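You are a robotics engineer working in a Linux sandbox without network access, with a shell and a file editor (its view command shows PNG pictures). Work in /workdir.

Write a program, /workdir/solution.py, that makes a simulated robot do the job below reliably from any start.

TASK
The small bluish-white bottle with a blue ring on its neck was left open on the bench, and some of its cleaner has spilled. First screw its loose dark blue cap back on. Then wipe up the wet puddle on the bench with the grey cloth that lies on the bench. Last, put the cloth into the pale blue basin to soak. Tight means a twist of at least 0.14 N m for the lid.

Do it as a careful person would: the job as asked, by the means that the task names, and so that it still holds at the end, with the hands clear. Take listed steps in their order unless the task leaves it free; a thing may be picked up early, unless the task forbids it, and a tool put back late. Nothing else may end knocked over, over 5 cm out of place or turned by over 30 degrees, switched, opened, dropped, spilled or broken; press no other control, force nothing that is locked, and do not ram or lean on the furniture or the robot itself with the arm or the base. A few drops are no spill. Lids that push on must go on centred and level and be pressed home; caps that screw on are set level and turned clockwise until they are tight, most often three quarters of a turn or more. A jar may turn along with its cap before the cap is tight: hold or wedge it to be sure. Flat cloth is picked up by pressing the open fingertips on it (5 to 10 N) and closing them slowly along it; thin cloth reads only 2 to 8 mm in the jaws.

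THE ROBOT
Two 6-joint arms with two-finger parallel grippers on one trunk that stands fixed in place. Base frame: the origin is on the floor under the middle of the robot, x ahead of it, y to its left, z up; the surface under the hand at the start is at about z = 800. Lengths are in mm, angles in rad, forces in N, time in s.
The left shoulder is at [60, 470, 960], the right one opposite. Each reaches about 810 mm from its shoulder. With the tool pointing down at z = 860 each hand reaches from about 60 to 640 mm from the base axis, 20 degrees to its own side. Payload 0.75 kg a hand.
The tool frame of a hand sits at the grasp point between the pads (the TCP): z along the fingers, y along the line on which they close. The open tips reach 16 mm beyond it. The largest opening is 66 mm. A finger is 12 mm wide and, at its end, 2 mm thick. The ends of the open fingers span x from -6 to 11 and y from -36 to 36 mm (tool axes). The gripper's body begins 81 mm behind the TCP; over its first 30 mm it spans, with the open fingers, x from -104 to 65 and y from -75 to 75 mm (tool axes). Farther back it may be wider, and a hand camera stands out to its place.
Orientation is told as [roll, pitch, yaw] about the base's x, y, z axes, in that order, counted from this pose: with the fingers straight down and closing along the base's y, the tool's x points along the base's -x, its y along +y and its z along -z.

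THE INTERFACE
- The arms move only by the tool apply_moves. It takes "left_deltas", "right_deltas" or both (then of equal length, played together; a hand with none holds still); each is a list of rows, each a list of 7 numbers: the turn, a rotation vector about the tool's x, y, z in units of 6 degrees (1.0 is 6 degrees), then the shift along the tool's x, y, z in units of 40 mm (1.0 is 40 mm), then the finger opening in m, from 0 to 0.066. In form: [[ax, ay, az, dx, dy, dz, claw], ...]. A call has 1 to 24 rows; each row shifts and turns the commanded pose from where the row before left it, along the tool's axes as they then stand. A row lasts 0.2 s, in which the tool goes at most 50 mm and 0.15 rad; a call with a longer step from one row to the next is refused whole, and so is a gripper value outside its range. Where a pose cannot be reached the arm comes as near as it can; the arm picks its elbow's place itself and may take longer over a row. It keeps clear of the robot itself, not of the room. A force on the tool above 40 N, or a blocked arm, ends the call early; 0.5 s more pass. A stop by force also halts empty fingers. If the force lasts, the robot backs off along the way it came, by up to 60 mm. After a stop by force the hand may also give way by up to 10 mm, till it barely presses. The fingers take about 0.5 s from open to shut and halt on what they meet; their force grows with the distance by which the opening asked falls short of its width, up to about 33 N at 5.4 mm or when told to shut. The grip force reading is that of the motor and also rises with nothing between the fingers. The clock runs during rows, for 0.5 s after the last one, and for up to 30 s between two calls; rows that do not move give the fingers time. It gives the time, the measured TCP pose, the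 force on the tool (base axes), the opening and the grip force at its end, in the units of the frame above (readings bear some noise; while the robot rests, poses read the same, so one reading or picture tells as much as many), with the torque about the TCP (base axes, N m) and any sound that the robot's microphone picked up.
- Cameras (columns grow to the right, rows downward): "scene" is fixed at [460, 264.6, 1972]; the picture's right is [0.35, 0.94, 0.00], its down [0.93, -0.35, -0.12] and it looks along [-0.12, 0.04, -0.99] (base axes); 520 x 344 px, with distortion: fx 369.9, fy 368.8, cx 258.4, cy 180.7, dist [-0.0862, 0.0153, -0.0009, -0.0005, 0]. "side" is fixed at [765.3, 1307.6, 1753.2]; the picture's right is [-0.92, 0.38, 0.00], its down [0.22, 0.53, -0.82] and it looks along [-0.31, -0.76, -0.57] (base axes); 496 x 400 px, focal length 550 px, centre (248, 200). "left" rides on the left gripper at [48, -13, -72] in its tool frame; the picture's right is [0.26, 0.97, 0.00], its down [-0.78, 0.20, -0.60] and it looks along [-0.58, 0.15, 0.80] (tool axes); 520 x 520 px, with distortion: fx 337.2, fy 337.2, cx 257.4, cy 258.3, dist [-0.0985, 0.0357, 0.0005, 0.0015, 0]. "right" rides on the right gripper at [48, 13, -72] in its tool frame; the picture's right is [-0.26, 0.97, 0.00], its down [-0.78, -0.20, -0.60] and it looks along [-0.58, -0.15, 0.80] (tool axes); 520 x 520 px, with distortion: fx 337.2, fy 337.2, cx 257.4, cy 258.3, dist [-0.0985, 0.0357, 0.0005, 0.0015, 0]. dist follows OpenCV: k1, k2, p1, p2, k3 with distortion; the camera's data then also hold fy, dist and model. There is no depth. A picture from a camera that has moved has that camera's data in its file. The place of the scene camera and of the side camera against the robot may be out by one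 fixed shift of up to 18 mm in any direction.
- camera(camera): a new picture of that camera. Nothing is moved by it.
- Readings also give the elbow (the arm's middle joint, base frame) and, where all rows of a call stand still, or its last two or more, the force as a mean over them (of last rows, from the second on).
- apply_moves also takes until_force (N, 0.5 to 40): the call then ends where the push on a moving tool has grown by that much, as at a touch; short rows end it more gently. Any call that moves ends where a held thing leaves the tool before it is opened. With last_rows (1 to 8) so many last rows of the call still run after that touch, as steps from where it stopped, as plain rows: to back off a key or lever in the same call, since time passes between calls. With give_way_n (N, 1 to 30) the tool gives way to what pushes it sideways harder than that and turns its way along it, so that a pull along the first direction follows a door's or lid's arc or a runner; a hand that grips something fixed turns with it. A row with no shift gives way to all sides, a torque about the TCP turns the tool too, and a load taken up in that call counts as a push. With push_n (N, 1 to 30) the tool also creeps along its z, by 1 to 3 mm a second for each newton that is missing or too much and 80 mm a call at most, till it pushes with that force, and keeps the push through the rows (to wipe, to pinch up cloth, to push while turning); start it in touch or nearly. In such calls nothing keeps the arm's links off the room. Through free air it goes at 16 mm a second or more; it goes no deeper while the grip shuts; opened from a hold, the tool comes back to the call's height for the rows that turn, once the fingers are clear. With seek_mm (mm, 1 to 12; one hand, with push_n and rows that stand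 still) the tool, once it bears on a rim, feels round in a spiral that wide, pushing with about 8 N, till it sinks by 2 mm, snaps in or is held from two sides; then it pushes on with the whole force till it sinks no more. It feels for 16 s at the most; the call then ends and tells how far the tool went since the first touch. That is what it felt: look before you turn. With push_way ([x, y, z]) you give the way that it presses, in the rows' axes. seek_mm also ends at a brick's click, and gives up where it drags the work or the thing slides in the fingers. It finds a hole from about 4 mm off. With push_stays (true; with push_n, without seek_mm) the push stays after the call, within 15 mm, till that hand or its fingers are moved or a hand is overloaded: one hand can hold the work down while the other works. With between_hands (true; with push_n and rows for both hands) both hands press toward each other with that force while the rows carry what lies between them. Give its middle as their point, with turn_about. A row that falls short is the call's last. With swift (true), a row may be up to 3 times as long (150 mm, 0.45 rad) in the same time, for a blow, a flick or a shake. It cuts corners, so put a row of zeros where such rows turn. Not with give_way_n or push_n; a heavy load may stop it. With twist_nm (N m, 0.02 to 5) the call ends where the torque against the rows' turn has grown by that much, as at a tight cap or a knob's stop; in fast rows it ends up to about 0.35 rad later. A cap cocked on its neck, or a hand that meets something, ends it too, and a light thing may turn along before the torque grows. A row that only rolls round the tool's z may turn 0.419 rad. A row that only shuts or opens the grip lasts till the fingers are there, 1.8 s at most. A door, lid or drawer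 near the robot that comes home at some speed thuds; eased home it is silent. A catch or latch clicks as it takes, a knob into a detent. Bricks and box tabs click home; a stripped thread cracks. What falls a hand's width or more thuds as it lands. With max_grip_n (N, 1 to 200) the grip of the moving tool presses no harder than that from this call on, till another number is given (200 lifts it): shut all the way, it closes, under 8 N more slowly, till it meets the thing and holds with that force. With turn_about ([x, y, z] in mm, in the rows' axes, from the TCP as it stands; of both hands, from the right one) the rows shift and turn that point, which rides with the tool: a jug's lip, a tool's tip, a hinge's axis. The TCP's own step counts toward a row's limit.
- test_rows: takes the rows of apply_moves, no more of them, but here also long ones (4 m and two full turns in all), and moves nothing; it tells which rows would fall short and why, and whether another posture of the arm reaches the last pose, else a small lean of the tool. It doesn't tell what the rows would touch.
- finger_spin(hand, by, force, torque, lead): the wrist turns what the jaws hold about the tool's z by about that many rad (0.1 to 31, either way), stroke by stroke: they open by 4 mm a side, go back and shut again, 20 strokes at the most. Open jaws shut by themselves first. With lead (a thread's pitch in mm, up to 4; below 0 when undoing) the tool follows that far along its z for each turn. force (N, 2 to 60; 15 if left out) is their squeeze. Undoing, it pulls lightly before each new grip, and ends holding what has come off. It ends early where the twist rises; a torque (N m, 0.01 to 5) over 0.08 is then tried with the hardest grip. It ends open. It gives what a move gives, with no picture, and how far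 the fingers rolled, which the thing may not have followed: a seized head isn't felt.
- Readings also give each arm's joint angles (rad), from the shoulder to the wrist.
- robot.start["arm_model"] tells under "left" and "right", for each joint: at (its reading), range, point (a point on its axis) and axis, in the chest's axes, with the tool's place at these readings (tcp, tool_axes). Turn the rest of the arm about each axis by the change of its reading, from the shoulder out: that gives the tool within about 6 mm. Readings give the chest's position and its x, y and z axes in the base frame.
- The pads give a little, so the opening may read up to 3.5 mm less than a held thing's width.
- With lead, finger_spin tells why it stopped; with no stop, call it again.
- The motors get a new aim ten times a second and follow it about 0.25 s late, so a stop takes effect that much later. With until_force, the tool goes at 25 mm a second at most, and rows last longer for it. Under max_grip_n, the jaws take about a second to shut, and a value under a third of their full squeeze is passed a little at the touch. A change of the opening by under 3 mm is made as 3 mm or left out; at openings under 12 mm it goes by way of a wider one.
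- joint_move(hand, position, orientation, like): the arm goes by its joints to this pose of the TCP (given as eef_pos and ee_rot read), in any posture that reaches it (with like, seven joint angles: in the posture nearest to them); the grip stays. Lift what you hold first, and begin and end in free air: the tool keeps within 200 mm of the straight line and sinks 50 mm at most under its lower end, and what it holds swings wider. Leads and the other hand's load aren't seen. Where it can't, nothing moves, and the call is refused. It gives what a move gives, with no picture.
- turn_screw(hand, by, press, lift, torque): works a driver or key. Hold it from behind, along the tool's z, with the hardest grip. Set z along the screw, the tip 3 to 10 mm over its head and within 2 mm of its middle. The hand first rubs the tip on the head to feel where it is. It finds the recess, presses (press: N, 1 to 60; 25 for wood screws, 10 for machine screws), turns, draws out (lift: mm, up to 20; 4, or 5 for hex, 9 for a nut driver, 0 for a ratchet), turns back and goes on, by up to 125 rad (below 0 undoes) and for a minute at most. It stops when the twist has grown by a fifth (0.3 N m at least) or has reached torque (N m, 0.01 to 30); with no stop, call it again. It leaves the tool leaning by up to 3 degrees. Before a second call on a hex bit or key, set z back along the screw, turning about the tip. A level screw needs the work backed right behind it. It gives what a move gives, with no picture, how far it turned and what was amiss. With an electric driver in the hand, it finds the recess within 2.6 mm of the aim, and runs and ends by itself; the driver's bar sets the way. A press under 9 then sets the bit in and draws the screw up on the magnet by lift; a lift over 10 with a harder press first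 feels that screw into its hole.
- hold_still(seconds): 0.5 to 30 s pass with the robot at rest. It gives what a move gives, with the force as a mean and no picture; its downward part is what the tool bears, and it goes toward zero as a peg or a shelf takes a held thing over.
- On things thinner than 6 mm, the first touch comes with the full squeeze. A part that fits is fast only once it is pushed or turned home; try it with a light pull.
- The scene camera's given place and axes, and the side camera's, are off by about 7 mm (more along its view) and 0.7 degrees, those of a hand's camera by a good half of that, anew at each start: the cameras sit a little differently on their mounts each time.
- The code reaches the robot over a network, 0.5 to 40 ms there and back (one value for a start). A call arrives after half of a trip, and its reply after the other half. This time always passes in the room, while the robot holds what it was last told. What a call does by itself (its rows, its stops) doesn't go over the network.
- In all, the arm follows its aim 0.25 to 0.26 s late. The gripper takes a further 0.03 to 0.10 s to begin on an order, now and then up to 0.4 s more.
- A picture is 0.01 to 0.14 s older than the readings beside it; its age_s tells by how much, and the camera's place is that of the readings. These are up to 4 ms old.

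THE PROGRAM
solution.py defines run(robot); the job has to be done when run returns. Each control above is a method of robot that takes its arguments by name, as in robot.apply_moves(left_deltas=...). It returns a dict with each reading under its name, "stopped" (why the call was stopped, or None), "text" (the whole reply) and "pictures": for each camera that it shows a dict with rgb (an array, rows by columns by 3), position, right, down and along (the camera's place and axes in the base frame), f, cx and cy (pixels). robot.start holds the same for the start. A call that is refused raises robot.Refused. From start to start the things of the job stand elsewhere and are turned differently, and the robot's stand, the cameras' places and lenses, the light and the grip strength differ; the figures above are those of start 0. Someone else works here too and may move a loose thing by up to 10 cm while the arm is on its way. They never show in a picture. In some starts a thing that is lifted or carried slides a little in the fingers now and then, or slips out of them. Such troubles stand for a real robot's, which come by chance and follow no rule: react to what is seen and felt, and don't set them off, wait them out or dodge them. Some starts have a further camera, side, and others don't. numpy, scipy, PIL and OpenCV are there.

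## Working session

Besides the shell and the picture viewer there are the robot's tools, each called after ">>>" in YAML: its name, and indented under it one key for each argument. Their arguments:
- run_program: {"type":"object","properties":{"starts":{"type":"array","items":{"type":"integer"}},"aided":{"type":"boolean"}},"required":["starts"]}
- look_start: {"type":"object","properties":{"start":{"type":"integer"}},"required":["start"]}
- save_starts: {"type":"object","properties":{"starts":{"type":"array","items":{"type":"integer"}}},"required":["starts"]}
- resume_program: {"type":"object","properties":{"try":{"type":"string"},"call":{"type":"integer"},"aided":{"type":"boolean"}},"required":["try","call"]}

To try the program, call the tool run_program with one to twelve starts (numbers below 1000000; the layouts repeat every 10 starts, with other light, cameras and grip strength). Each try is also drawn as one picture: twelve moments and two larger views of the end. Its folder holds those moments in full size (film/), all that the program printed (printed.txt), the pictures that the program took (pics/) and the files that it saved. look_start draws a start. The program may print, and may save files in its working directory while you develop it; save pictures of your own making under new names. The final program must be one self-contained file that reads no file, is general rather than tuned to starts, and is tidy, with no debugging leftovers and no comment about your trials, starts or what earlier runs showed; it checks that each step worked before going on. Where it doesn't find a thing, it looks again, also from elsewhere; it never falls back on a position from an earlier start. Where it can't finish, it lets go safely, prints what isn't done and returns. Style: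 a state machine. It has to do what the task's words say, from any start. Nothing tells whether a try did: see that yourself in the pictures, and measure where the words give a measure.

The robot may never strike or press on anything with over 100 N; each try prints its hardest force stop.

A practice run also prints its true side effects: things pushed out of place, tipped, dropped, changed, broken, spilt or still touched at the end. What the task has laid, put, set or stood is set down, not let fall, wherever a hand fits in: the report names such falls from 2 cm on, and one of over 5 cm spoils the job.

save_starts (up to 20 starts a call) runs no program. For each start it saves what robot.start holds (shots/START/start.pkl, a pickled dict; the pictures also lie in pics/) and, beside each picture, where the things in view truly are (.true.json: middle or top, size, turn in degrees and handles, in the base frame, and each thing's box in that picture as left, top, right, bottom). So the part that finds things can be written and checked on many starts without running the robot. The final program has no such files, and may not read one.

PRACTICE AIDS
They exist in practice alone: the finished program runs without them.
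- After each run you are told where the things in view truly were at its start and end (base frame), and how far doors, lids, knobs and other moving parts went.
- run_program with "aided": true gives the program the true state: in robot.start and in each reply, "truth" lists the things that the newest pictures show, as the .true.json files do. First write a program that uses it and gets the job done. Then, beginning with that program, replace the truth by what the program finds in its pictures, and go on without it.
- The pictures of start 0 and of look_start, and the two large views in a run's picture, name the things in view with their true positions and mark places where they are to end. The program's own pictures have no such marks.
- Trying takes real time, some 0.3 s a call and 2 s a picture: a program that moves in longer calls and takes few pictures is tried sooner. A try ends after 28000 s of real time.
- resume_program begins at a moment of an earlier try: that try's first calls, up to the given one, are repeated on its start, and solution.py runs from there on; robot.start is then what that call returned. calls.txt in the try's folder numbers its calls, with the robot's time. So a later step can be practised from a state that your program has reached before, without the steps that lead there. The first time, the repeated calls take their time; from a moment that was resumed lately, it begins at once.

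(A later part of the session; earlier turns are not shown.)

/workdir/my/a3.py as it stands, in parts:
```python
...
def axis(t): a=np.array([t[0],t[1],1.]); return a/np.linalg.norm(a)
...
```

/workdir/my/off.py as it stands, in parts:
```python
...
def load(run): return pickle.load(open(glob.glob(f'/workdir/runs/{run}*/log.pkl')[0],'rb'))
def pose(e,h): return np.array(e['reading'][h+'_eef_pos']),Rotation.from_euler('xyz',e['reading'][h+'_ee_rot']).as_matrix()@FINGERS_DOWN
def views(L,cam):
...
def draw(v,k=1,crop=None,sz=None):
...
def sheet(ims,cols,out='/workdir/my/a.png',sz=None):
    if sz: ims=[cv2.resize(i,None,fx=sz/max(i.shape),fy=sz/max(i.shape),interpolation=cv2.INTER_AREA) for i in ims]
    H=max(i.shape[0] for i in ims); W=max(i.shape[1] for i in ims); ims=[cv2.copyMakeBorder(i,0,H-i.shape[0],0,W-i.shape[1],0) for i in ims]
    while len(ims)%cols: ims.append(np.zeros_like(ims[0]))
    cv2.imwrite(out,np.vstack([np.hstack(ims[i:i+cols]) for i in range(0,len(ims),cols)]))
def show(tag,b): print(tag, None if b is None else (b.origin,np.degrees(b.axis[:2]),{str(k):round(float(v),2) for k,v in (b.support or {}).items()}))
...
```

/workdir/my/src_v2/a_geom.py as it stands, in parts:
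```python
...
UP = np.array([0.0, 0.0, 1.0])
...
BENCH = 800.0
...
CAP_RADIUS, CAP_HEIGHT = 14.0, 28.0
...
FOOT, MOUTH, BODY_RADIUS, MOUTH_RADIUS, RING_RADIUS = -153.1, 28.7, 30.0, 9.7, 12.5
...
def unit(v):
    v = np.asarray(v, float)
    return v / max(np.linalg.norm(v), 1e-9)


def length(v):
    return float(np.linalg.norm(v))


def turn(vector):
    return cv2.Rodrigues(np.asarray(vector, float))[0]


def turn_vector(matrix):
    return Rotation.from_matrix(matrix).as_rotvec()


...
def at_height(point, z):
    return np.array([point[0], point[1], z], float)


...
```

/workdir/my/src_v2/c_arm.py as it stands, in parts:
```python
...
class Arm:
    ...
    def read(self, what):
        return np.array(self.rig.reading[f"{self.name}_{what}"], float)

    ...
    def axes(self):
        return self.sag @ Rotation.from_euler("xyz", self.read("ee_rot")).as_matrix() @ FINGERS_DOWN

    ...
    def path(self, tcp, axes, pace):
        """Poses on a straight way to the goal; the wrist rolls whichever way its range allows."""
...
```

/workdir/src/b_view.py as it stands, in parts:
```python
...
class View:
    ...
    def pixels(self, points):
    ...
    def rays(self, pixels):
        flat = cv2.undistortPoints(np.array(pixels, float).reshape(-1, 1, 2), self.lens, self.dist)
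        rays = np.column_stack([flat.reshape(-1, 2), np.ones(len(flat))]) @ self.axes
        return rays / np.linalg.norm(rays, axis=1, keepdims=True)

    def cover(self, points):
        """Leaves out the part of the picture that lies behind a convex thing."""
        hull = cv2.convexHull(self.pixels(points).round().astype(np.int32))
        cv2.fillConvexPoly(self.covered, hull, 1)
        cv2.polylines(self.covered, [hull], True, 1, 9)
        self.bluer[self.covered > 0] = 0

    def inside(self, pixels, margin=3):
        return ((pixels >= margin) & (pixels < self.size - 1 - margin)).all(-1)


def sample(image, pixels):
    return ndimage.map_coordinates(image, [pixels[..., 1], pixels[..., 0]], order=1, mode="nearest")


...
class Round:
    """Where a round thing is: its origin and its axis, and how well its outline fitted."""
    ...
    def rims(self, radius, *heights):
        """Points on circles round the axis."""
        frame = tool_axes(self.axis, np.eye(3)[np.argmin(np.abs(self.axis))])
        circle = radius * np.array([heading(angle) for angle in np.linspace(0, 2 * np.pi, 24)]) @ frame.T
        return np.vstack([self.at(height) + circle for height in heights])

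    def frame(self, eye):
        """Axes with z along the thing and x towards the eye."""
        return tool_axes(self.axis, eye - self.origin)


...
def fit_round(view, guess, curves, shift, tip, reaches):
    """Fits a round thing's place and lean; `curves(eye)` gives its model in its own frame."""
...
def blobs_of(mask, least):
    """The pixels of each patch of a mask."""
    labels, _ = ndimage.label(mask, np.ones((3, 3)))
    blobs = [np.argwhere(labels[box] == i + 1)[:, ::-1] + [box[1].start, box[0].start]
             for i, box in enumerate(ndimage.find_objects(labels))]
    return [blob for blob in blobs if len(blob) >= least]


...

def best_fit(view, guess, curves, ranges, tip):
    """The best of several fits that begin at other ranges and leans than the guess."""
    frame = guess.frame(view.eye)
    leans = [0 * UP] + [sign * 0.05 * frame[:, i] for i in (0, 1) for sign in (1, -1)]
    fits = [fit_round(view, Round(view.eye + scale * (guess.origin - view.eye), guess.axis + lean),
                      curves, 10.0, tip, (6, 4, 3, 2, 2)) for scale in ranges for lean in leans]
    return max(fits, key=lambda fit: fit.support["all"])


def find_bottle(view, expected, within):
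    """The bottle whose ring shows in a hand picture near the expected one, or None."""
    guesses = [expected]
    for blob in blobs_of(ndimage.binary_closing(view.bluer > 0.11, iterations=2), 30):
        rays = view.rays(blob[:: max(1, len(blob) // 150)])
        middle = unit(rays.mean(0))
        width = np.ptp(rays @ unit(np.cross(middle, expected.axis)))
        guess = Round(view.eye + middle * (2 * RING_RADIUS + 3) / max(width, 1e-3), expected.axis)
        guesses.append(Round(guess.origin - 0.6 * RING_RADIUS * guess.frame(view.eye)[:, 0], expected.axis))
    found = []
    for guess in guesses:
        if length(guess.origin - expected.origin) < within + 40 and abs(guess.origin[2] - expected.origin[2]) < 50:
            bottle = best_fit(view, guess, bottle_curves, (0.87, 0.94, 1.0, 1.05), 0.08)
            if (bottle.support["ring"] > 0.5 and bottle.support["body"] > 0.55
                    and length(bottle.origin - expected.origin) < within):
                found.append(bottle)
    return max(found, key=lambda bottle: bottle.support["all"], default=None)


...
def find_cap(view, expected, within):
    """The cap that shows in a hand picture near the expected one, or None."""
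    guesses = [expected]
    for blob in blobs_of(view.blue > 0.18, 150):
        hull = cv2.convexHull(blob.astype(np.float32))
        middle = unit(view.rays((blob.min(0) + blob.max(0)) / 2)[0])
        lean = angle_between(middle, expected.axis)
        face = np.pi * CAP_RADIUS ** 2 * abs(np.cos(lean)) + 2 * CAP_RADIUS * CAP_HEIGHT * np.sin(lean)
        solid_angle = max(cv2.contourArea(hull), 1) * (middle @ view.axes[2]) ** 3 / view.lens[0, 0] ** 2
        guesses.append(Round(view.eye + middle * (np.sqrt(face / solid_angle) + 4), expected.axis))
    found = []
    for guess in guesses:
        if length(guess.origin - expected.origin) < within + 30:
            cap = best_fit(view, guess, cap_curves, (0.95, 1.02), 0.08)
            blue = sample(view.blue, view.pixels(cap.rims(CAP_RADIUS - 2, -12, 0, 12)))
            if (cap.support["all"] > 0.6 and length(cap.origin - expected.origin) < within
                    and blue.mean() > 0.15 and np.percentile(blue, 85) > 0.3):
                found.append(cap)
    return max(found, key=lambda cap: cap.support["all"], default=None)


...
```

```bash
cd /workdir && cat > my/d4.py <<'E'
exec(open('/workdir/my/off.py').read())
ims=[]
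for a in sys.argv[1:]:
    run,cam,idx=a.split(':'); L=load(run)
    for v in views(L,cam):
        if v.i in map(int,idx.split(',')):
            T={t['name'].split()[-1]:t for t in v.e['reading'].get('truth',[])}
            exp=Round(at_height(T['bottle']['centre'],BENCH-FOOT),UP)
            if cam=='left' and v.e['reading'][cam+'_opening']<35:
                c=find_cap(v,Round(v.tcp+8*v.tool[:,2],-v.tool[:,2]),20)
                if c: v.cover(c.rims(14,-14,14))
            bf=best_fit
            def best_fit(*a):
                r=bf(*a); print('   guess',a[1].origin-exp.origin,end=' '); show('',Round(r.origin-exp.origin,r.axis,r.support)); return r
            print(a); b=find_bottle(v,Round(exp.origin+[30,30,0],UP),140); best_fit=bf
            v.last=[]; ims.append(draw(v)); ims.append(cv2.cvtColor(np.clip(v.bluer*1000,0,255).astype(np.uint8),cv2.COLOR_GRAY2BGR))
sheet(ims,4,sz=420)
E
python3 my/d4.py 016_start1:left:19,116 016_start5:left:18 016_start7:left:18 017_start4:left:40 017_start7:left:36 018_start17:left:39 016_start8:left:19
```

```text
016_start1:left:19,116
   guess [30. 30.  0.]  (array([23.9, 39. , 20.4]), array([1.9, 1.7]), {'ring': 0.0, 'body': 0.4, 'mouth': 0.36, 'all': 0.34})
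016_start1:left:19,116
   guess [30. 30.  0.]  (array([28.4, 27.8, -2.7]), array([-1. ,  1.4]), {'ring': 0.0, 'body': 0.36, 'mouth': 0.37, 'all': 0.3})
016_start5:left:18
   guess [30. 30.  0.]  (array([20. , 41.9, 20.9]), array([-0.2, -1. ]), {'ring': 0.0, 'body': 0.41, 'mouth': 0.41, 'all': 0.35})
   guess [185.3  26.   40.1]  (array([193.9,  24.5,  37.3]), array([3.5, 3.2]), {'ring': 0.41, 'body': 0.35, 'mouth': 0.49, 'all': 0.38})
016_start7:left:18
   guess [30. 30.  0.]  (array([10.1, 48.1, 19.3]), array([ 3.4, -1.9]), {'ring': 0.0, 'body': 0.38, 'mouth': 0.48, 'all': 0.34})
   guess [110.1 101.2  29.7]  (array([130.7,  93.4,  16.6]), array([-2.1,  0.3]), {'ring': 0.1, 'body': 0.36, 'mouth': 0.55, 'all': 0.36})
017_start4:left:40
   guess [30. 30.  0.]  (array([22.8, 18.3, 18.5]), array([-2.4,  1.1]), {'ring': 0.0, 'body': 0.4, 'mouth': 0.47, 'all': 0.36})
017_start7:left:36
   guess [30. 30.  0.]  (array([29.7, 29.7, -4.8]), array([ 1.4, -0.6]), {'ring': 0.0, 'body': 0.42, 'mouth': 0.33, 'all': 0.34})
   guess [-12.3   0.9   4.5]  (array([-9.7,  2.3,  4.9]), array([2.6, 1. ]), {'ring': 0.41, 'body': 0.76, 'mouth': 0.48, 'all': 0.64})
018_start17:left:39
   guess [30. 30.  0.]  (array([29.6, 28.7, 10.8]), array([ 0.9, -1.9]), {'ring': 0.0, 'body': 0.43, 'mouth': 0.25, 'all': 0.34})
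   guess [-12.5   1.   -0.4]  (array([-9.5,  2.3,  5. ]), array([2.3, 0.9]), {'ring': 0.32, 'body': 0.77, 'mouth': 0.44, 'all': 0.63})
016_start8:left:19
   guess [30. 30.  0.]  (array([18. , 42. , 22.5]), array([-0. ,  0.4]), {'ring': 0.0, 'body': 0.45, 'mouth': 0.5, 'all': 0.4})
   guess [179.3  56.4  43.7]  (array([171.9,  60.6,  49.2]), array([3.4, 3.3]), {'ring': 0.41, 'body': 0.43, 'all': 0.43})
```

View /workdir/my/a.png

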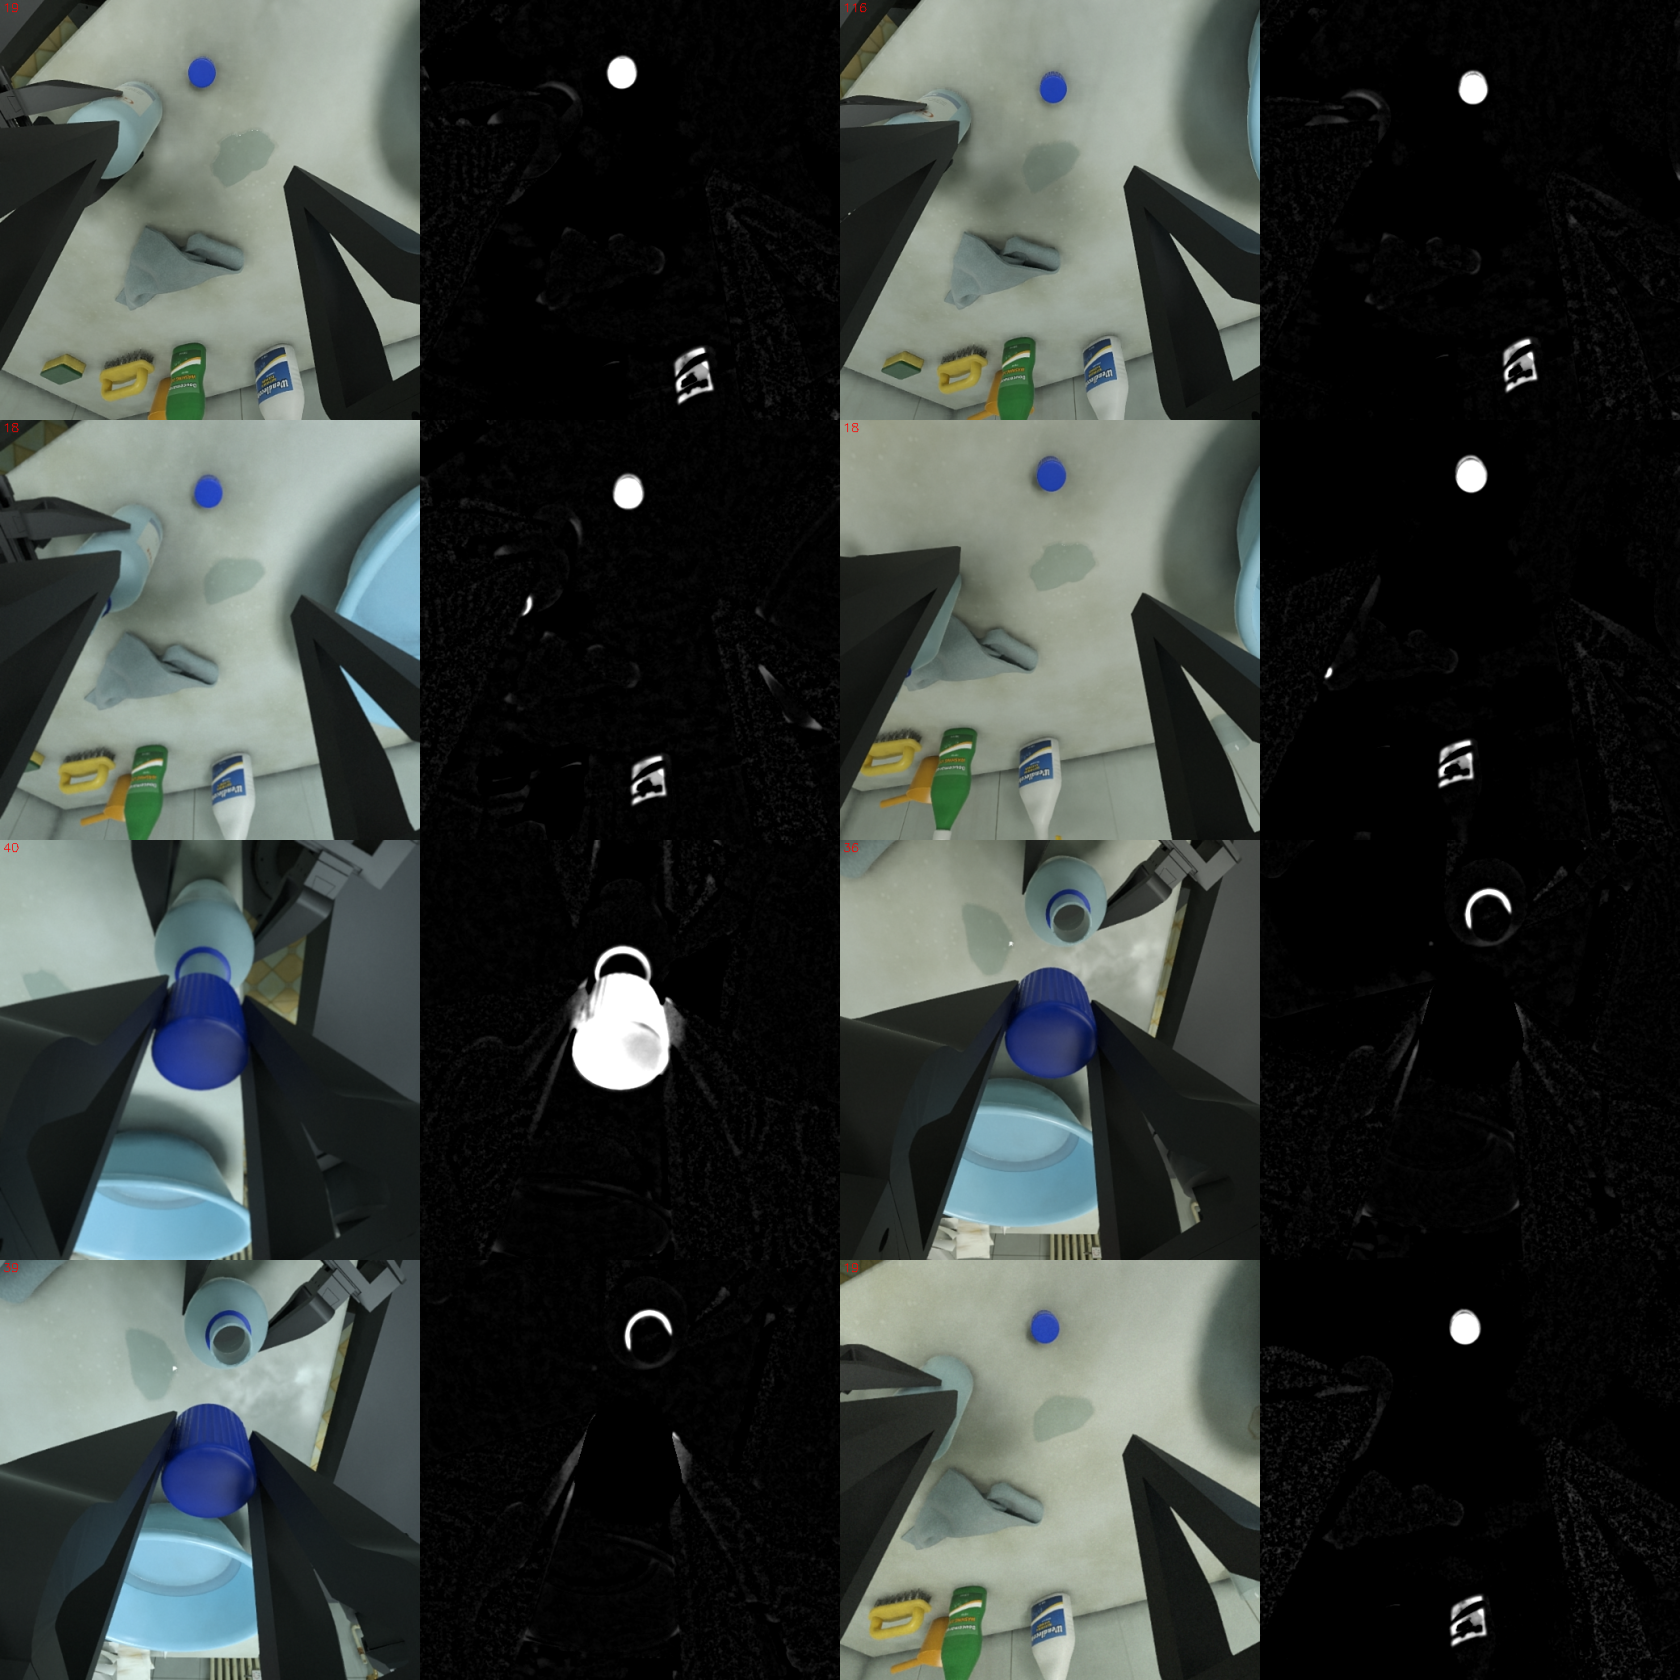

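```bash
cd /workdir && python3 - <<'E'
p='src/b_view.py'; s=open(p).read()
s=s.replace('''        rays = view.rays(blob[:: max(1, len(blob) // 150)])
        middle = unit(rays.mean(0))
        width = np.ptp(rays @ unit(np.cross(middle, expected.axis)))
        guess = Round(view.eye + middle * (2 * RING_RADIUS + 3) / max(width, 1e-3), expected.axis)
        guesses.append(Round(guess.origin - 0.6 * RING_RADIUS * guess.frame(view.eye)[:, 0], expected.axis))
''','''        rays = view.rays(blob)
        across = rays @ unit(np.cross(rays.mean(0), expected.axis))
        middle = unit(rays[np.argsort(np.abs(across - (across.min() + across.max()) / 2))[:len(rays) // 5]].mean(0))
        inward = RING_RADIUS * unit(middle - (middle @ expected.axis) * expected.axis)
        distance = (2 * RING_RADIUS + 3) / max(np.ptp(across), 1e-3) - inward @ middle
        guesses.append(Round(view.eye + distance * middle + inward, expected.axis))
''')
s=s.replace("for blob in blobs_of(view.blue > 0.18, 150):","for blob in blobs_of(view.blue > 0.18, 150) + blobs_of(view.blue > 0.33, 150):")
open(p,'w').write(s)
E
cat > my/d5.py <<'E'
# benchmark of find_cap on all logged left pictures
exec(open('/workdir/my/off.py').read())
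import time
from multiprocessing import Pool
cv2.setNumThreads(1)
def one(run):
    L=pickle.load(open(run+'/log.pkl','rb')); out=[]; rng=np.random.default_rng(1); n=0
    for v in views(L,'left'):
        if v.e['mounts']['left'] is None: continue
        T={t['name'].split()[-1]:t for t in v.e['reading'].get('truth',[])}
        if 'lid' not in T: continue
        true=np.array(T['lid']['centre']); op=v.e['reading']['left_opening']
        if length(true-v.eye)>400 or not v.inside(v.pixels(true),15)[0] or (true-v.eye)@v.axes[2]<30 or (op>60 and true[2]>900): continue
        if op<35:
            n+=1
            if n>5: continue
            exp,w,k=Round(v.tcp+8*v.tool[:,2],-v.tool[:,2]),20,'hand'
        else: exp,w,k=Round(true+[*rng.normal(0,25,2),0],UP),140,'free'
        t0=time.process_time(); b=find_cap(v,exp,w); dt=time.process_time()-t0
        if b: bl=sample(v.blue, v.pixels(b.rims(CAP_RADIUS - 2, -12, 0, 12)))
        out.append((run[-12:],k,v.i,None if b is None else (b.origin-true,round(b.support['all'],2),round(bl.mean(),2),round(np.percentile(bl,85),2)),round(dt,1)))
    return out
runs=sorted(r for p in sys.argv[1:] for r in glob.glob(f'/workdir/runs/{p}*') if os.path.exists(r+'/log.pkl'))
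with Pool(os.cpu_count()) as P: R=sum(P.map(one,runs),[])
for r in R:
    if r[3] is None or r[3][1]<0.75 or r[3][2]<0.3 or r[3][3]<0.4: print(*r)
print(len(R),'none',sum(r[3] is None for r in R),'time',np.mean([r[4] for r in R]),max(r[4] for r in R),'sup',np.percentile([r[3][1] for r in R if r[3]],[0,10,50])*100)
E
export OMP_NUM_THREADS=1; python3 my/d3.py 017 018;python3 my/d5.py 016 017 018
```

```text
s/017_start4 left 40 None 0.5
/018_start12 left 40 (array([ 2. , -9.9, -3. ]), {'ring': 0.99, 'body': 0.66, 'mouth': 0.98, 'all': 0.77}) 0.9
108 none 1 time 0.8564814814814816 1.0 sup [77.  84.6 92. ]
s/016_start2 free 22 (array([ 4.9, -6.8, -3.8]), np.float64(0.94), np.float32(0.3), np.float32(0.39)) 0.3
s/016_start2 free 33 (array([ 5.3, -6.3, -5.4]), np.float64(0.95), np.float32(0.3), np.float32(0.37)) 0.3
s/016_start2 free 44 (array([ 5.2, -6.9, -4.3]), np.float64(0.96), np.float32(0.29), np.float32(0.38)) 0.3
s/016_start2 free 55 (array([ 5.1, -6.7, -4.7]), np.float64(0.94), np.float32(0.29), np.float32(0.37)) 0.3
s/016_start2 free 66 (array([ 5.2, -6.8, -4.2]), np.float64(0.98), np.float32(0.3), np.float32(0.38)) 0.3
s/017_start4 hand 40 None 0.4
s/017_start4 hand 42 None 0.4
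196 none 2 time 0.3275510204081632 0.6 sup [75. 88. 93.]
```

```bash
cd /workdir && grep -n "in hand" runs/017_start4/printed.txt | cut -c1-150; cat > my/t.py <<'E'
exec(open('/workdir/my/off.py').read())
L=load('017_start4'); ims=[]
for v in views(L,'left'):
    if v.i in (38,40,42):
        bf=best_fit
        def best_fit(*a):
            r=bf(*a); print('   guess',(a[1].origin-v.tcp)@v.tool,end=' '); show('',Round((r.origin-v.tcp)@v.tool,r.axis@v.tool,r.support)); fit_round(v,r,cap_curves,10,0.08,(2,)); ims.append(draw(v,2,400)); return r
        print(v.i); find_cap(v,Round(v.tcp+8*v.tool[:,2],-v.tool[:,2]),20); best_fit=bf
sheet(ims,4)
E
python3 my/t.py
```

```text
16:  [36] in hand [-1.   0.4  3.7] [0.8 1.4] 26.4  [36] find_bottle (array([283.8,  10.1, 955.8]), array([0.5, 1.3]), {'ring': 0.98, 'body': 0.76, 'mo
18:  [38] in hand [-0.3  0.1  3.1] [ 3.  -0.6] 26.4  off [-0.8 -0.2 36.6] sup 0.92 true [-2.   0.  35.2] 0 1
19:  [40] in hand [-0.3  0.1  3.1] [ 3.1 -0.4] 26.4  off [-0.4 -3.7 13.4] sup 0.95 true [-1.  -3.  12.2] 0 1
20:  [42] in hand [-0.4  0.1  3.1] [ 3.  -0.3] 26.4  off [ 0.6 -1.1  1.6] sup 0.95 true [0.  0.  0.2] 0 0
21:  [44] in hand [-0.3  0.1  3.1] [ 2.9 -0.6] 26.4  off [-0.   0.9 21. ] sup 0.93 true [-1.   2.  19.2] 0 0
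22:  [46] in hand [-0.3  0.2  3.1] [ 3.2 -0.3] 26.4  off [ 0.7 -1.6  8.8] sup 0.94 true [ 0.  -1.   7.2] 0 1
23:  [48] in hand [-0.4  0.2  3.2] [ 3.2 -0.2] 26.4  off [-0.1  0.1  7. ] sup 0.95 true [-1.   1.   6.2] 0 1
38
   guess [0. 0. 8.]  (array([-0.6,  0.2,  5.2]), array([ 5.2, -1. ]), {'body': 0.76, 'all': 0.76})
   guess [0.7 1.5 1.3]  (array([-1.1,  0.5,  3.9]), array([0.3, 1.5]), {'body': 0.83, 'all': 0.83})
   guess [-4.3  1.1  8.5]  (array([-1.1,  0.5,  3.9]), array([0.3, 1.5]), {'body': 0.83, 'all': 0.83})
40
   guess [-0. -0.  8.]  (array([-0.8,  0.2,  7.7]), array([ 8.8, -2.2]), {'body': 0.59, 'all': 0.59})
   guess [ 6.9 -0.3 -1.7]  (array([ 8. , -0.1, -5.1]), array([-2.4,  4.8]), {'body': 0.5, 'all': 0.5})
   guess [ 3.1 -0.6  4.4]  (array([-0.1,  0.2,  8.3]), array([-2.2,  0.1]), {'body': 0.5, 'all': 0.5})
42
   guess [0. 0. 8.]  (array([-0.2,  0.1,  5.1]), array([-0.7,  0.5]), {'body': 0.58, 'all': 0.58})
   guess [ 6.9 -0.3 -2.2]  (array([ 6.7, -0. , -3.8]), array([-4.4,  5.7]), {'body': 0.49, 'all': 0.49})
   guess [ 2.9 -0.6  4.1]  (array([-0.6,  0.2,  8.6]), array([ 2.7, -0.1]), {'body': 0.55, 'all': 0.55})
```

View /workdir/my/a.png

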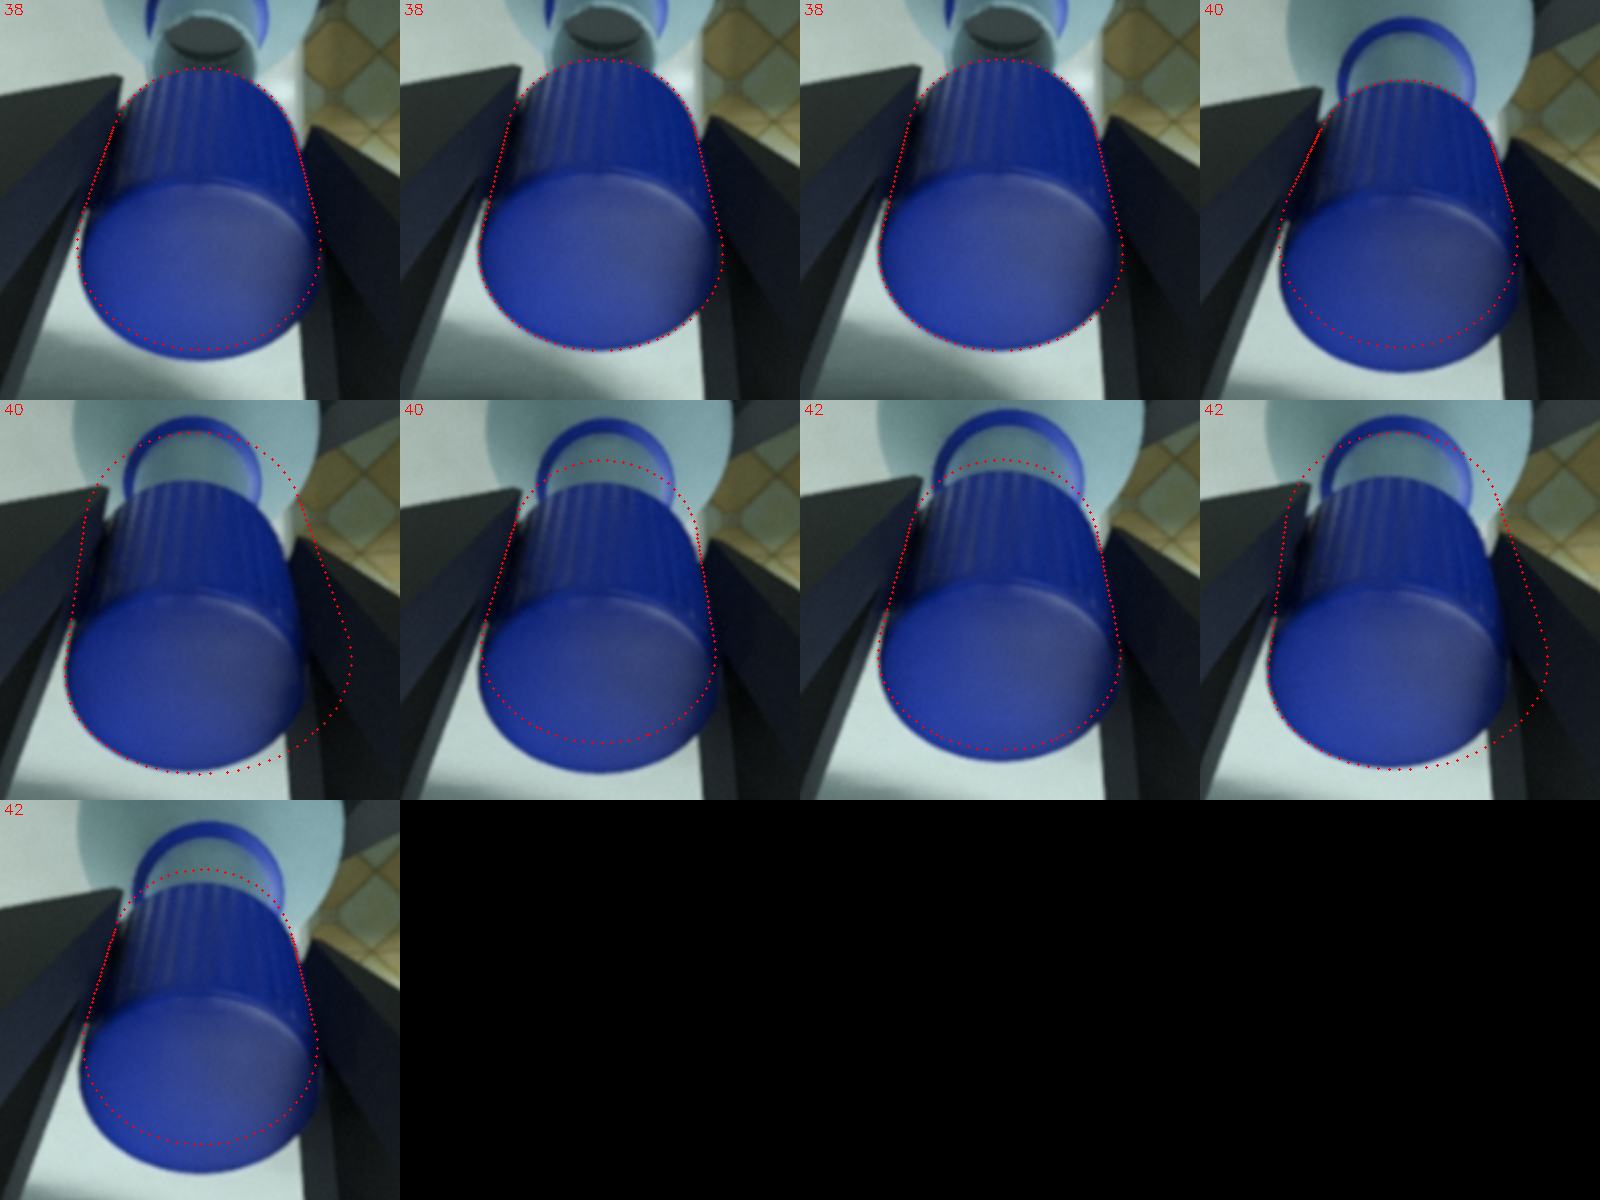

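```bash
cd /workdir && python3 - <<'E'
p='src/b_view.py'; s=open(p).read()
s=s.replace('''def best_fit(view, guess, curves, ranges, tip):
    """The best of several fits that begin at other ranges and leans than the guess."""
''','''def best_fit(view, guess, curves, ranges, tip, first_reaches=()):
    """The best of several fits that begin at other ranges and leans than the guess."""
''')
s=s.replace('''    fits = [fit_round(view, Round(view.eye + scale * (guess.origin - view.eye), guess.axis + lean),
                      curves, 10.0, tip, (6, 4, 3, 2, 2)) for scale in ranges for lean in leans]
''','''    starts = [Round(view.eye + scale * (guess.origin - view.eye), guess.axis + lean) for scale in ranges for lean in leans]
    fits = [fit_round(view, start, curves, 10.0, tip, first + (6, 4, 3, 2, 2))
            for start in starts for first in {(), first_reaches}]
''')
s=s.replace("cap = best_fit(view, guess, cap_curves, (0.95, 1.02), 0.08)","cap = best_fit(view, guess, cap_curves, (0.95, 1.02), 0.08, (20, 14, 9))")
open(p,'w').write(s)
E
export OMP_NUM_THREADS=1; python3 my/d5.py 016 017 018;  grep -h "in hand\|off" runs/018_start20/printed.txt | cut -c1-150
```

```text
s/016_start2 free 22 (array([ 4.9, -6.8, -3.8]), np.float64(0.94), np.float32(0.3), np.float32(0.39)) 1.0
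s/016_start2 free 33 (array([ 5.3, -6.4, -5.2]), np.float64(0.95), np.float32(0.3), np.float32(0.38)) 0.9
s/016_start2 free 44 (array([ 5.2, -6.9, -4.3]), np.float64(0.96), np.float32(0.29), np.float32(0.38)) 1.0
s/016_start2 free 55 (array([ 5.1, -6.7, -4.7]), np.float64(0.94), np.float32(0.29), np.float32(0.37)) 1.0
s/016_start2 free 66 (array([ 5.2, -6.8, -4.2]), np.float64(0.98), np.float32(0.3), np.float32(0.38)) 0.9
196 none 0 time 0.9658163265306123 1.6 sup [81. 88. 93.]
  [60] in hand [-2.4  0.2 10.4] [-0.9 -0.4] 26.2  [60] find_bottle (array([292.5,  31.2, 953.9]), array([-0.4,  1.1]), {'ring': 0.99, 'body': 0.84, 'm
  off [-7.5 21.3 59.3] sup 0.87 true [-9.  21.  59.2] 0 2
  [62] in hand [-2.3  0.2 10.4] [-0.6 -0.5] 26.2  off [-3.9 -1.  34.6] sup 0.92 true [-3.   0.  33.2] 0 2
  [64] in hand [-2.4  0.2 10.5] [-1.1 -0.4] 26.2  off [ 0.5 -3.9 11.3] sup 0.89 true [ 2.  -2.  10.2] 0 2
  [66] in hand [-2.4  0.2 10.4] [-0.6 -0.5] 26.2  off [ 0.4 -1.6  1.9] sup 0.90 true [ 1.  -1.   0.2] 0 2
  [68] in hand [-2.4  0.2 12.9] [-2.3 -0.3] 26.2  off [-0.7  0.5 18.5] sup 0.92 true [ 0.   1.  17.2] 0 3
  [70] in hand [-2.6  0.3 13.1] [-3.  -0.3] 26.2  off [ 1.3 -2.2  8. ] sup 0.90 true [ 2.  -1.   6.2] 0 3
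  [72] in hand [-2.6  0.3 13.2] [-3.2 -0.3] 26.2  off [ 0.8 -0.6  4.1] sup 0.91 true [2.  0.  3.2] 0 3
  [74] in hand [-2.6  0.3 13.2] [-3.1 -0.2] 26.2  off [ 0.5 -0.   2.6] sup 0.91 true [1.  1.  1.2] 0 3
  [76] in hand [-2.3  0.2 12.8] [-2.  -0.5] 26.2  off [-0.4  2.  20.5] sup 0.89 true [ 0.   3.  19.2] 0 3
  [78] in hand [-2.6  0.3 13.2] [-3.4 -0.3] 26.2  off [ 1.9 -2.  15.1] sup 0.96 true [ 3.  -1.  14.2] 0 4
  [80] in hand [-2.4  0.2 12.9] [-1.9 -0.7] 26.2  off [ 0.3 -0.2  5.8] sup 0.90 true [1.  1.  4.2] 0 3
```

```bash
cd /workdir && cat > my/d6.py <<'E'
exec(open('/workdir/my/off.py').read())
for run in sys.argv[1:]:
    L=load(run); print(run)
    for i in range(1,len(L)):
        e,p=L[i],L[i-1]
        if e['control']!='apply_moves' or 'left_deltas' not in e['args']: continue
        if not 20<p['reading']['left_opening']<30 or p['reading']['left_eef_pos'][2]>1040 or p['reading']['left_eef_pos'][2]<960 or 'twist_nm' in e['args']: continue
        t,R=pose(p,'left'); t1,R1=pose(e,'left'); q=t.copy(); Q=R.copy()
        for r in e['args']['left_deltas']:
            q=q+Q@np.array(r[3:6])*40; Q=Q@turn(np.array(r[:3])*np.radians(6))
        if length(q-t)<0.01: continue
        print(' ',i+1,len(e['args']['left_deltas']),'ask',q-t,'got',t1-t,'err',t1-q,'rot ask',np.degrees(turn_vector(Q@R.T)),'got',np.degrees(turn_vector(R1@R.T)),'dt %.1f'%(e['reading']['t']-p['reading']['t']),np.array(e['reading']['left_ft_force']))
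E
python3 my/d6.py 017_start7 018_start20 018_start11 018_start17 018_start26 018_start12
```

```text
017_start7
  41 2 ask [ 0.3  1.  -7.3] got [  0.1  -0.5 -15.2] err [-0.2 -1.5 -7.9] rot ask [-0.7 -0.4  0. ] got [0.  0.2 0.1] dt 1.4 [ 14.  -21.2  10.3]
  43 2 ask [ 0.   0.  19.8] got [-0.7  1.6 17.2] err [-0.7  1.6 -2.6] rot ask [0. 0. 0.] got [-0.1  0.  -0.2] dt 1.3 [-6.1  8.6 -9.5]
  45 2 ask [ 1.6  0.3 -8.5] got [ 1.3 -1.8 -7.3] err [-0.3 -2.1  1.2] rot ask [-0.4 -0.5  0.1] got [-0.3 -0.3  0.2] dt 1.4 [ 10.9 -16.6   8.2]
  47 1 ask [-0.3  2.2 -5.2] got [-0.2  1.7 -9.9] err [ 0.1 -0.5 -4.7] rot ask [0. 0. 0.] got [0.4 0.4 0.1] dt 1.1 [ 14.3 -21.5   6.7]
  49 3 ask [ 0.   0.  20.5] got [-0.7  1.4 19.2] err [-0.7  1.4 -1.3] rot ask [0. 0. 0.] got [-0.  -0.1 -0.2] dt 1.5 [-3.5  3.4 -7.9]
  51 2 ask [ 1.1 -0.8 -9.3] got [  2.1  -1.9 -10.1] err [ 1.  -1.1 -0.8] rot ask [-0.5 -0.6 -0.1] got [-0.4 -0.3  0.1] dt 1.3 [ 16.8 -22.6   7.2]
  53 1 ask [-1.2  1.1 -1.5] got [-0.7  1.2 -1.5] err [0.5 0.1 0. ] rot ask [0. 0. 0.] got [-0.  -0.1  0. ] dt 1.2 [ 16.9 -23.6   6.5]
  55 6 ask [  0.    0.  -15.1] got [  0.   -0.5 -12.9] err [ 0.  -0.5  2.2] rot ask [0. 0. 0.] got [-0.1 -0.1  0. ] dt 2.1 [ 15.3 -22.9   5.1]
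018_start20
  65 2 ask [-0.5  3.9 -5.1] got [-0.8  2.2 -9.7] err [-0.3 -1.7 -4.6] rot ask [0. 0. 0.] got [ 0.3  0.3 -0.1] dt 1.3 [ 11.2 -24.4   9.5]
  67 3 ask [ 0.   0.  20.1] got [-0.8  2.  19.3] err [-0.8  2.  -0.8] rot ask [0. 0. 0.] got [0.1 0.  0.1] dt 1.4 [-5.4  8.  -9.4]
  69 2 ask [ 0.7 -0.5 -8.3] got [  2.   -2.  -10.7] err [ 1.3 -1.5 -2.4] rot ask [-0.6 -0.6 -0. ] got [-0.4 -0.3 -0. ] dt 1.3 [ 13.  -23.3   6.6]
  71 1 ask [-1.3  2.2 -1.5] got [-0.7  1.4 -3.7] err [ 0.6 -0.8 -2.2] rot ask [0. 0. 0.] got [0.3 0.1 0. ] dt 1.1 [ 14.  -26.5   6.1]
  73 1 ask [-0.8  0.6 -1.5] got [-0.2  0.6 -1.7] err [ 0.6 -0.  -0.2] rot ask [0. 0. 0.] got [-0.  -0.1 -0. ] dt 1.1 [ 13.4 -25.6   5.5]
  75 2 ask [ 0.   0.  19.4] got [-1.   1.8 17.4] err [-1.   1.8 -2. ] rot ask [0. 0. 0.] got [0.1 0.1 0. ] dt 1.2 [-1.1  3.  -8.5]
  77 2 ask [ 0.4 -2.  -9.2] got [ 2.6 -3.2 -4.7] err [ 2.2 -1.2  4.5] rot ask [-0.5 -0.4  0. ] got [-0.9 -0.6  0.1] dt 1.3 [ 13.3 -22.3   7.3]
  79 2 ask [-1.9  2.  -6.8] got [-1.9  1.4 -9.6] err [ 0.  -0.6 -2.8] rot ask [0. 0. 0.] got [ 0.4  0.1 -0. ] dt 1.3 [ 13.  -25.    6.8]
  81 4 ask [  0.    0.  -11.8] got [ -0.4   0.3 -10.4] err [-0.4  0.3  1.4] rot ask [0. 0. 0.] got [-0.1  0.  -0.1] dt 1.7 [ 13.2 -24.3   6.7]
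018_start11
  46 4 ask [ -3.3   4.5 -18.1] got [ -3.    3.3 -29.2] err [  0.3  -1.2 -11.1] rot ask [ 0.2  0.6 -0.2] got [ 1.5  1.2 -0.2] dt 1.7 [  9.4 -21.4   7.4]
  48 1 ask [ 0.3  1.5 -5.3] got [-0.5  0.9 -7.8] err [-0.8 -0.6 -2.5] rot ask [0. 0. 0.] got [0.2 0.1 0. ] dt 1.0 [ 10.6 -23.6   6. ]
  50 1 ask [ 0.9  0.7 -1.5] got [ 0.   0.  -2.2] err [-0.9 -0.7 -0.7] rot ask [0. 0. 0.] got [0. 0. 0.] dt 1.1 [  9.7 -23.6   6.4]
  52 3 ask [ 0.   0.  20.1] got [-0.7  1.8 15.9] err [-0.7  1.8 -4.2] rot ask [0. 0. 0.] got [0.4 0.1 0.1] dt 1.4 [ -3.1   4.7 -10.3]
  54 2 ask [ 1.4 -0.9 -7.6] got [ 2.3 -2.6 -4. ] err [ 0.9 -1.7  3.6] rot ask [-1.9 -1.3 -0.1] got [-2.3 -1.1 -0. ] dt 1.3 [ 10.9 -24.2   6.8]
  56 2 ask [-1.6  2.3 -6.2] got [-1.1  2.3 -6.3] err [ 0.5  0.  -0.1] rot ask [0. 0. 0.] got [-0.  -0.  -0.1] dt 1.2 [ 12.  -23.4   5.8]
  58 5 ask [  0.    0.  -12.2] got [ -0.1   0.3 -11. ] err [-0.1  0.3  1.2] rot ask [0. 0. 0.] got [-0.1 -0.   0. ] dt 1.9 [ 10.9 -21.7   5.8]
018_start17
  44 2 ask [-0.4  2.5 -6.3] got [ -0.5   2.3 -18.6] err [ -0.1  -0.2 -12.3] rot ask [0. 0. 0.] got [1.  0.8 0. ] dt 1.2 [ 15.  -21.3   6.5]
  46 3 ask [ 0.   0.  26.6] got [-0.1  2.3 29.2] err [-0.1  2.3  2.6] rot ask [0. 0. 0.] got [-0.5 -0.4 -0.3] dt 1.5 [-7.7 10.  -9.6]
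  48 2 ask [  0.2  -0.8 -11. ] got [  1.7  -1.4 -17.7] err [ 1.5 -0.6 -6.7] rot ask [-1.7 -1.3  0.2] got [-0.8 -0.8  0.6] dt 1.4 [ 17.6 -24.9   7. ]
  50 1 ask [-2.1  0.4 -1.5] got [-2.   0.7 -0.6] err [0.1 0.3 0.9] rot ask [0. 0. 0.] got [-0.  -0.  -0.1] dt 1.1 [ 17.  -23.5   7.8]
  52 5 ask [  0.    0.  -12.3] got [ -0.2  -0.8 -13.1] err [-0.2 -0.8 -0.8] rot ask [0. 0. 0.] got [ 0.1 -0.   0.1] dt 1.8 [ 16.2 -23.5   6.6]
018_start26
  47 4 ask [ -0.6   1.9 -18.5] got [ -0.9   0.9 -18. ] err [-0.3 -1.   0.5] rot ask [ 0.3 -0.   0.5] got [0.4 0.2 0.5] dt 1.7 [ 0.6 -1.7  5.6]
  49 2 ask [  0.6   0.9 -10.3] got [  0.2   0.5 -10.7] err [-0.4 -0.4 -0.4] rot ask [-0.1 -0.3  0. ] got [ 0.1 -0.1 -0.2] dt 1.3 [ 0.9 -1.   5.3]
  51 1 ask [ 0.1  0.4 -5.4] got [ 0.5 -0.3 -6.5] err [ 0.4 -0.7 -1.1] rot ask [0. 0. 0.] got [-0.1 -0.  -0. ] dt 1.0 [ 1.2 -0.2  6. ]
  53 1 ask [-0.2  0.9 -1.5] got [-0.4  0.8 -2.7] err [-0.2 -0.1 -1.2] rot ask [0. 0. 0.] got [ 0.2 -0.   0. ] dt 1.1 [ 1.3 -2.8  5.3]
  55 2 ask [ 0.   0.  19.2] got [-0.6  1.  11.7] err [-0.6  1.  -7.5] rot ask [0. 0. 0.] got [0.7 0.3 0.2] dt 1.3 [-4.7 11.1 -6. ]
  56 1 ask [ 0.6 -1.   7.5] got [ 0.7 -0.7  2.5] err [ 0.1  0.3 -5. ] rot ask [-0.7 -0.3 -0.2] got [-0.2 -0.2  0. ] dt 0.7 [-2.8  6.2 -7.1]
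  57 1 ask [-0.1 -0.3  5. ] got [ 0.5 -0.4  3.6] err [ 0.6 -0.1 -1.4] rot ask [-0.5 -0.1 -0.2] got [-0.  -0.1  0.1] dt 0.7 [-2.2  3.2 -7.5]
  59 2 ask [-0.2 -0.5 -9.3] got [ 0.6 -2.2 -6.1] err [ 0.8 -1.7  3.2] rot ask [-0.7 -0.3  0. ] got [-0.9 -0.3 -0.2] dt 1.3 [  9.1 -13.4   3.8]
  61 2 ask [-1.2  2.3 -6.7] got [-0.9  1.5 -8.7] err [ 0.3 -0.8 -2. ] rot ask [0. 0. 0.] got [0.3 0.1 0. ] dt 1.3 [  8.6 -16.6   4.7]
  63 1 ask [-0.5  0.7 -1.5] got [-0.1  0.3 -1.9] err [ 0.4 -0.4 -0.4] rot ask [0. 0. 0.] got [-0.  -0.  -0.1] dt 1.0 [  8.1 -15.9   3.7]
  65 4 ask [  0.    0.  -10.3] got [-0.1  0.2 -7.2] err [-0.1  0.2  3.1] rot ask [0. 0. 0.] got [-0.3 -0.  -0. ] dt 1.7 [  6.9 -14.2   3.4]
  99 9 ask [   2.2    1.3 -166.5] got [   6.    -0.5 -138. ] err [ 3.8 -1.8 28.5] rot ask [2.7 2.3 0.6] got [1.3 0.7 0.3] dt 2.4 [ 1.2 -1.1  5.8]
018_start12
  41 4 ask [ -3.    3.2 -18.9] got [ -3.2   1.  -35.8] err [ -0.2  -2.2 -16.9] rot ask [-0.2  0.5 -0.4] got [ 1.2  1.4 -0.6] dt 1.7 [ 10.  -22.    7.1]
  43 1 ask [ 0.6  2.1 -1.5] got [-0.7  1.  -4.6] err [-1.3 -1.1 -3.1] rot ask [0. 0. 0.] got [ 0.2  0.2 -0.2] dt 1.1 [ 11.3 -24.9   6.6]
  45 3 ask [ 0.   0.  20.3] got [-0.1  1.6 19. ] err [-0.1  1.6 -1.3] rot ask [0. 0. 0.] got [0. 0. 0.] dt 1.4 [-3.4  5.3 -9.9]
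  47 2 ask [ 1.6 -0.2 -9.2] got [ 1.4 -1.8 -7.1] err [-0.2 -1.6  2.1] rot ask [-1.3 -1.1  0.4] got [-1.3 -0.8  0.4] dt 1.3 [ 11.9 -24.2   7.6]
  49 2 ask [-0.2  2.1 -6. ] got [-0.5  2.4 -6.3] err [-0.3  0.3 -0.3] rot ask [0. 0. 0.] got [0. 0. 0.] dt 1.3 [ 11.4 -23.3   6.1]
  51 5 ask [  0.    0.  -12.5] got [  0.4   0.2 -11. ] err [0.4 0.2 1.5] rot ask [0. 0. 0.] got [-0.3 -0.1  0.1] dt 1.9 [  9.5 -22.1   5.6]
```

```bash
cd /workdir && cat > my/d7.py <<'E'
exec(open('/workdir/my/off.py').read())
for run in sorted(r for p in sys.argv[1:] for r in glob.glob(f'/workdir/runs/{p}*') if os.path.exists(r+'/log.pkl')):
    L=pickle.load(open(run+'/log.pkl','rb')); out=[]
    for h,sy in(('left',470),('right',-470)):
        F=np.array([length(e['reading'][h+'_ft_force']) for e in L]); 
        for i in np.argsort(-F)[:2]:
            r=L[i]['reading']; t,R=pose(L[i],h); out.append(f"{h[0]}[{i+1}] {F[i]:.0f}N z{t[2]:.0f} ch{length(t-200*R[:,2]-[60,sy,960]):.0f}")
    print(run[-12:],*out,sep=' | ')
E
python3 my/d7.py 016 017 018
```

```text
s/016_start1 | l[175] 37N z834 ch591 | l[176] 33N z827 ch592 | r[164] 15N z895 ch253 | r[37] 15N z889 ch371
s/016_start2 | l[42] 22N z1044 ch529 | l[53] 22N z1043 ch528 | r[1] 16N z1115 ch601 | r[2] 16N z1115 ch601
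s/016_start4 | l[97] 37N z932 ch588 | l[163] 36N z932 ch585 | r[57] 16N z893 ch263 | r[15] 15N z885 ch347
s/016_start5 | l[65] 28N z1096 ch574 | l[36] 26N z1011 ch536 | r[99] 15N z893 ch390 | r[103] 15N z895 ch297
s/016_start6 | l[76] 32N z835 ch591 | l[79] 32N z869 ch578 | r[16] 16N z892 ch383 | r[65] 15N z899 ch299
s/016_start7 | l[77] 30N z834 ch584 | l[35] 29N z1068 ch582 | r[33] 16N z889 ch399 | r[66] 16N z901 ch239
s/016_start8 | l[77] 33N z836 ch592 | l[81] 31N z879 ch557 | r[66] 15N z904 ch224 | r[32] 14N z897 ch361
s/016_start9 | l[78] 37N z835 ch588 | l[81] 31N z864 ch558 | r[67] 15N z898 ch274 | r[64] 14N z891 ch367
s/017_start1 | l[78] 37N z834 ch592 | l[79] 33N z825 ch592 | r[68] 15N z896 ch254 | r[66] 15N z888 ch345
s/017_start2 | l[82] 35N z835 ch590 | l[81] 30N z839 ch566 | r[32] 16N z898 ch356 | r[72] 16N z909 ch239
s/017_start4 | l[74] 36N z834 ch593 | l[81] 33N z871 ch584 | r[64] 16N z894 ch261 | r[15] 14N z887 ch346
s/017_start5 | l[67] 37N z836 ch595 | l[73] 32N z1030 ch579 | r[57] 15N z901 ch296 | r[15] 14N z893 ch406
s/017_start7 | l[82] 32N z835 ch589 | l[54] 30N z1015 ch562 | r[72] 16N z900 ch237 | r[33] 15N z890 ch386
/018_start10 | l[69] 33N z836 ch595 | l[68] 31N z848 ch581 | r[58] 15N z901 ch266 | r[19] 14N z894 ch347
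/018_start11 | l[85] 37N z834 ch590 | l[93] 34N z857 ch579 | r[1] 25N z1118 ch593 | r[2] 25N z1118 ch593
/018_start12 | l[78] 36N z834 ch594 | l[86] 32N z863 ch579 | r[68] 15N z909 ch242 | r[36] 15N z900 ch350
/018_start14 | l[4] 15N z1147 ch434 | l[3] 15N z1147 ch434 | r[17] 18N z923 ch96 | r[41] 17N z921 ch95
/018_start15 | l[70] 34N z835 ch587 | l[76] 32N z1029 ch578 | r[60] 16N z898 ch293 | r[57] 15N z889 ch387
/018_start17 | l[79] 32N z834 ch586 | l[49] 31N z1012 ch569 | r[69] 15N z900 ch237 | r[37] 15N z890 ch387
/018_start18 | l[4] 13N z1147 ch434 | l[3] 13N z1147 ch434 | r[18] 18N z922 ch89 | r[51] 17N z921 ch94
/018_start19 | l[4] 13N z1147 ch434 | l[3] 13N z1147 ch434 | r[51] 17N z918 ch107 | r[17] 17N z922 ch110
/018_start20 | l[112] 33N z1030 ch584 | l[106] 32N z836 ch588 | r[10] 16N z922 ch95 | r[27] 15N z921 ch98
/018_start26 | l[92] 32N z835 ch593 | l[91] 28N z843 ch579 | r[82] 16N z898 ch297 | r[24] 16N z891 ch383
/018_start28 | l[1] 13N z1147 ch434 | l[2] 13N z1147 ch434 | r[34] 18N z924 ch94 | r[43] 17N z922 ch92
```

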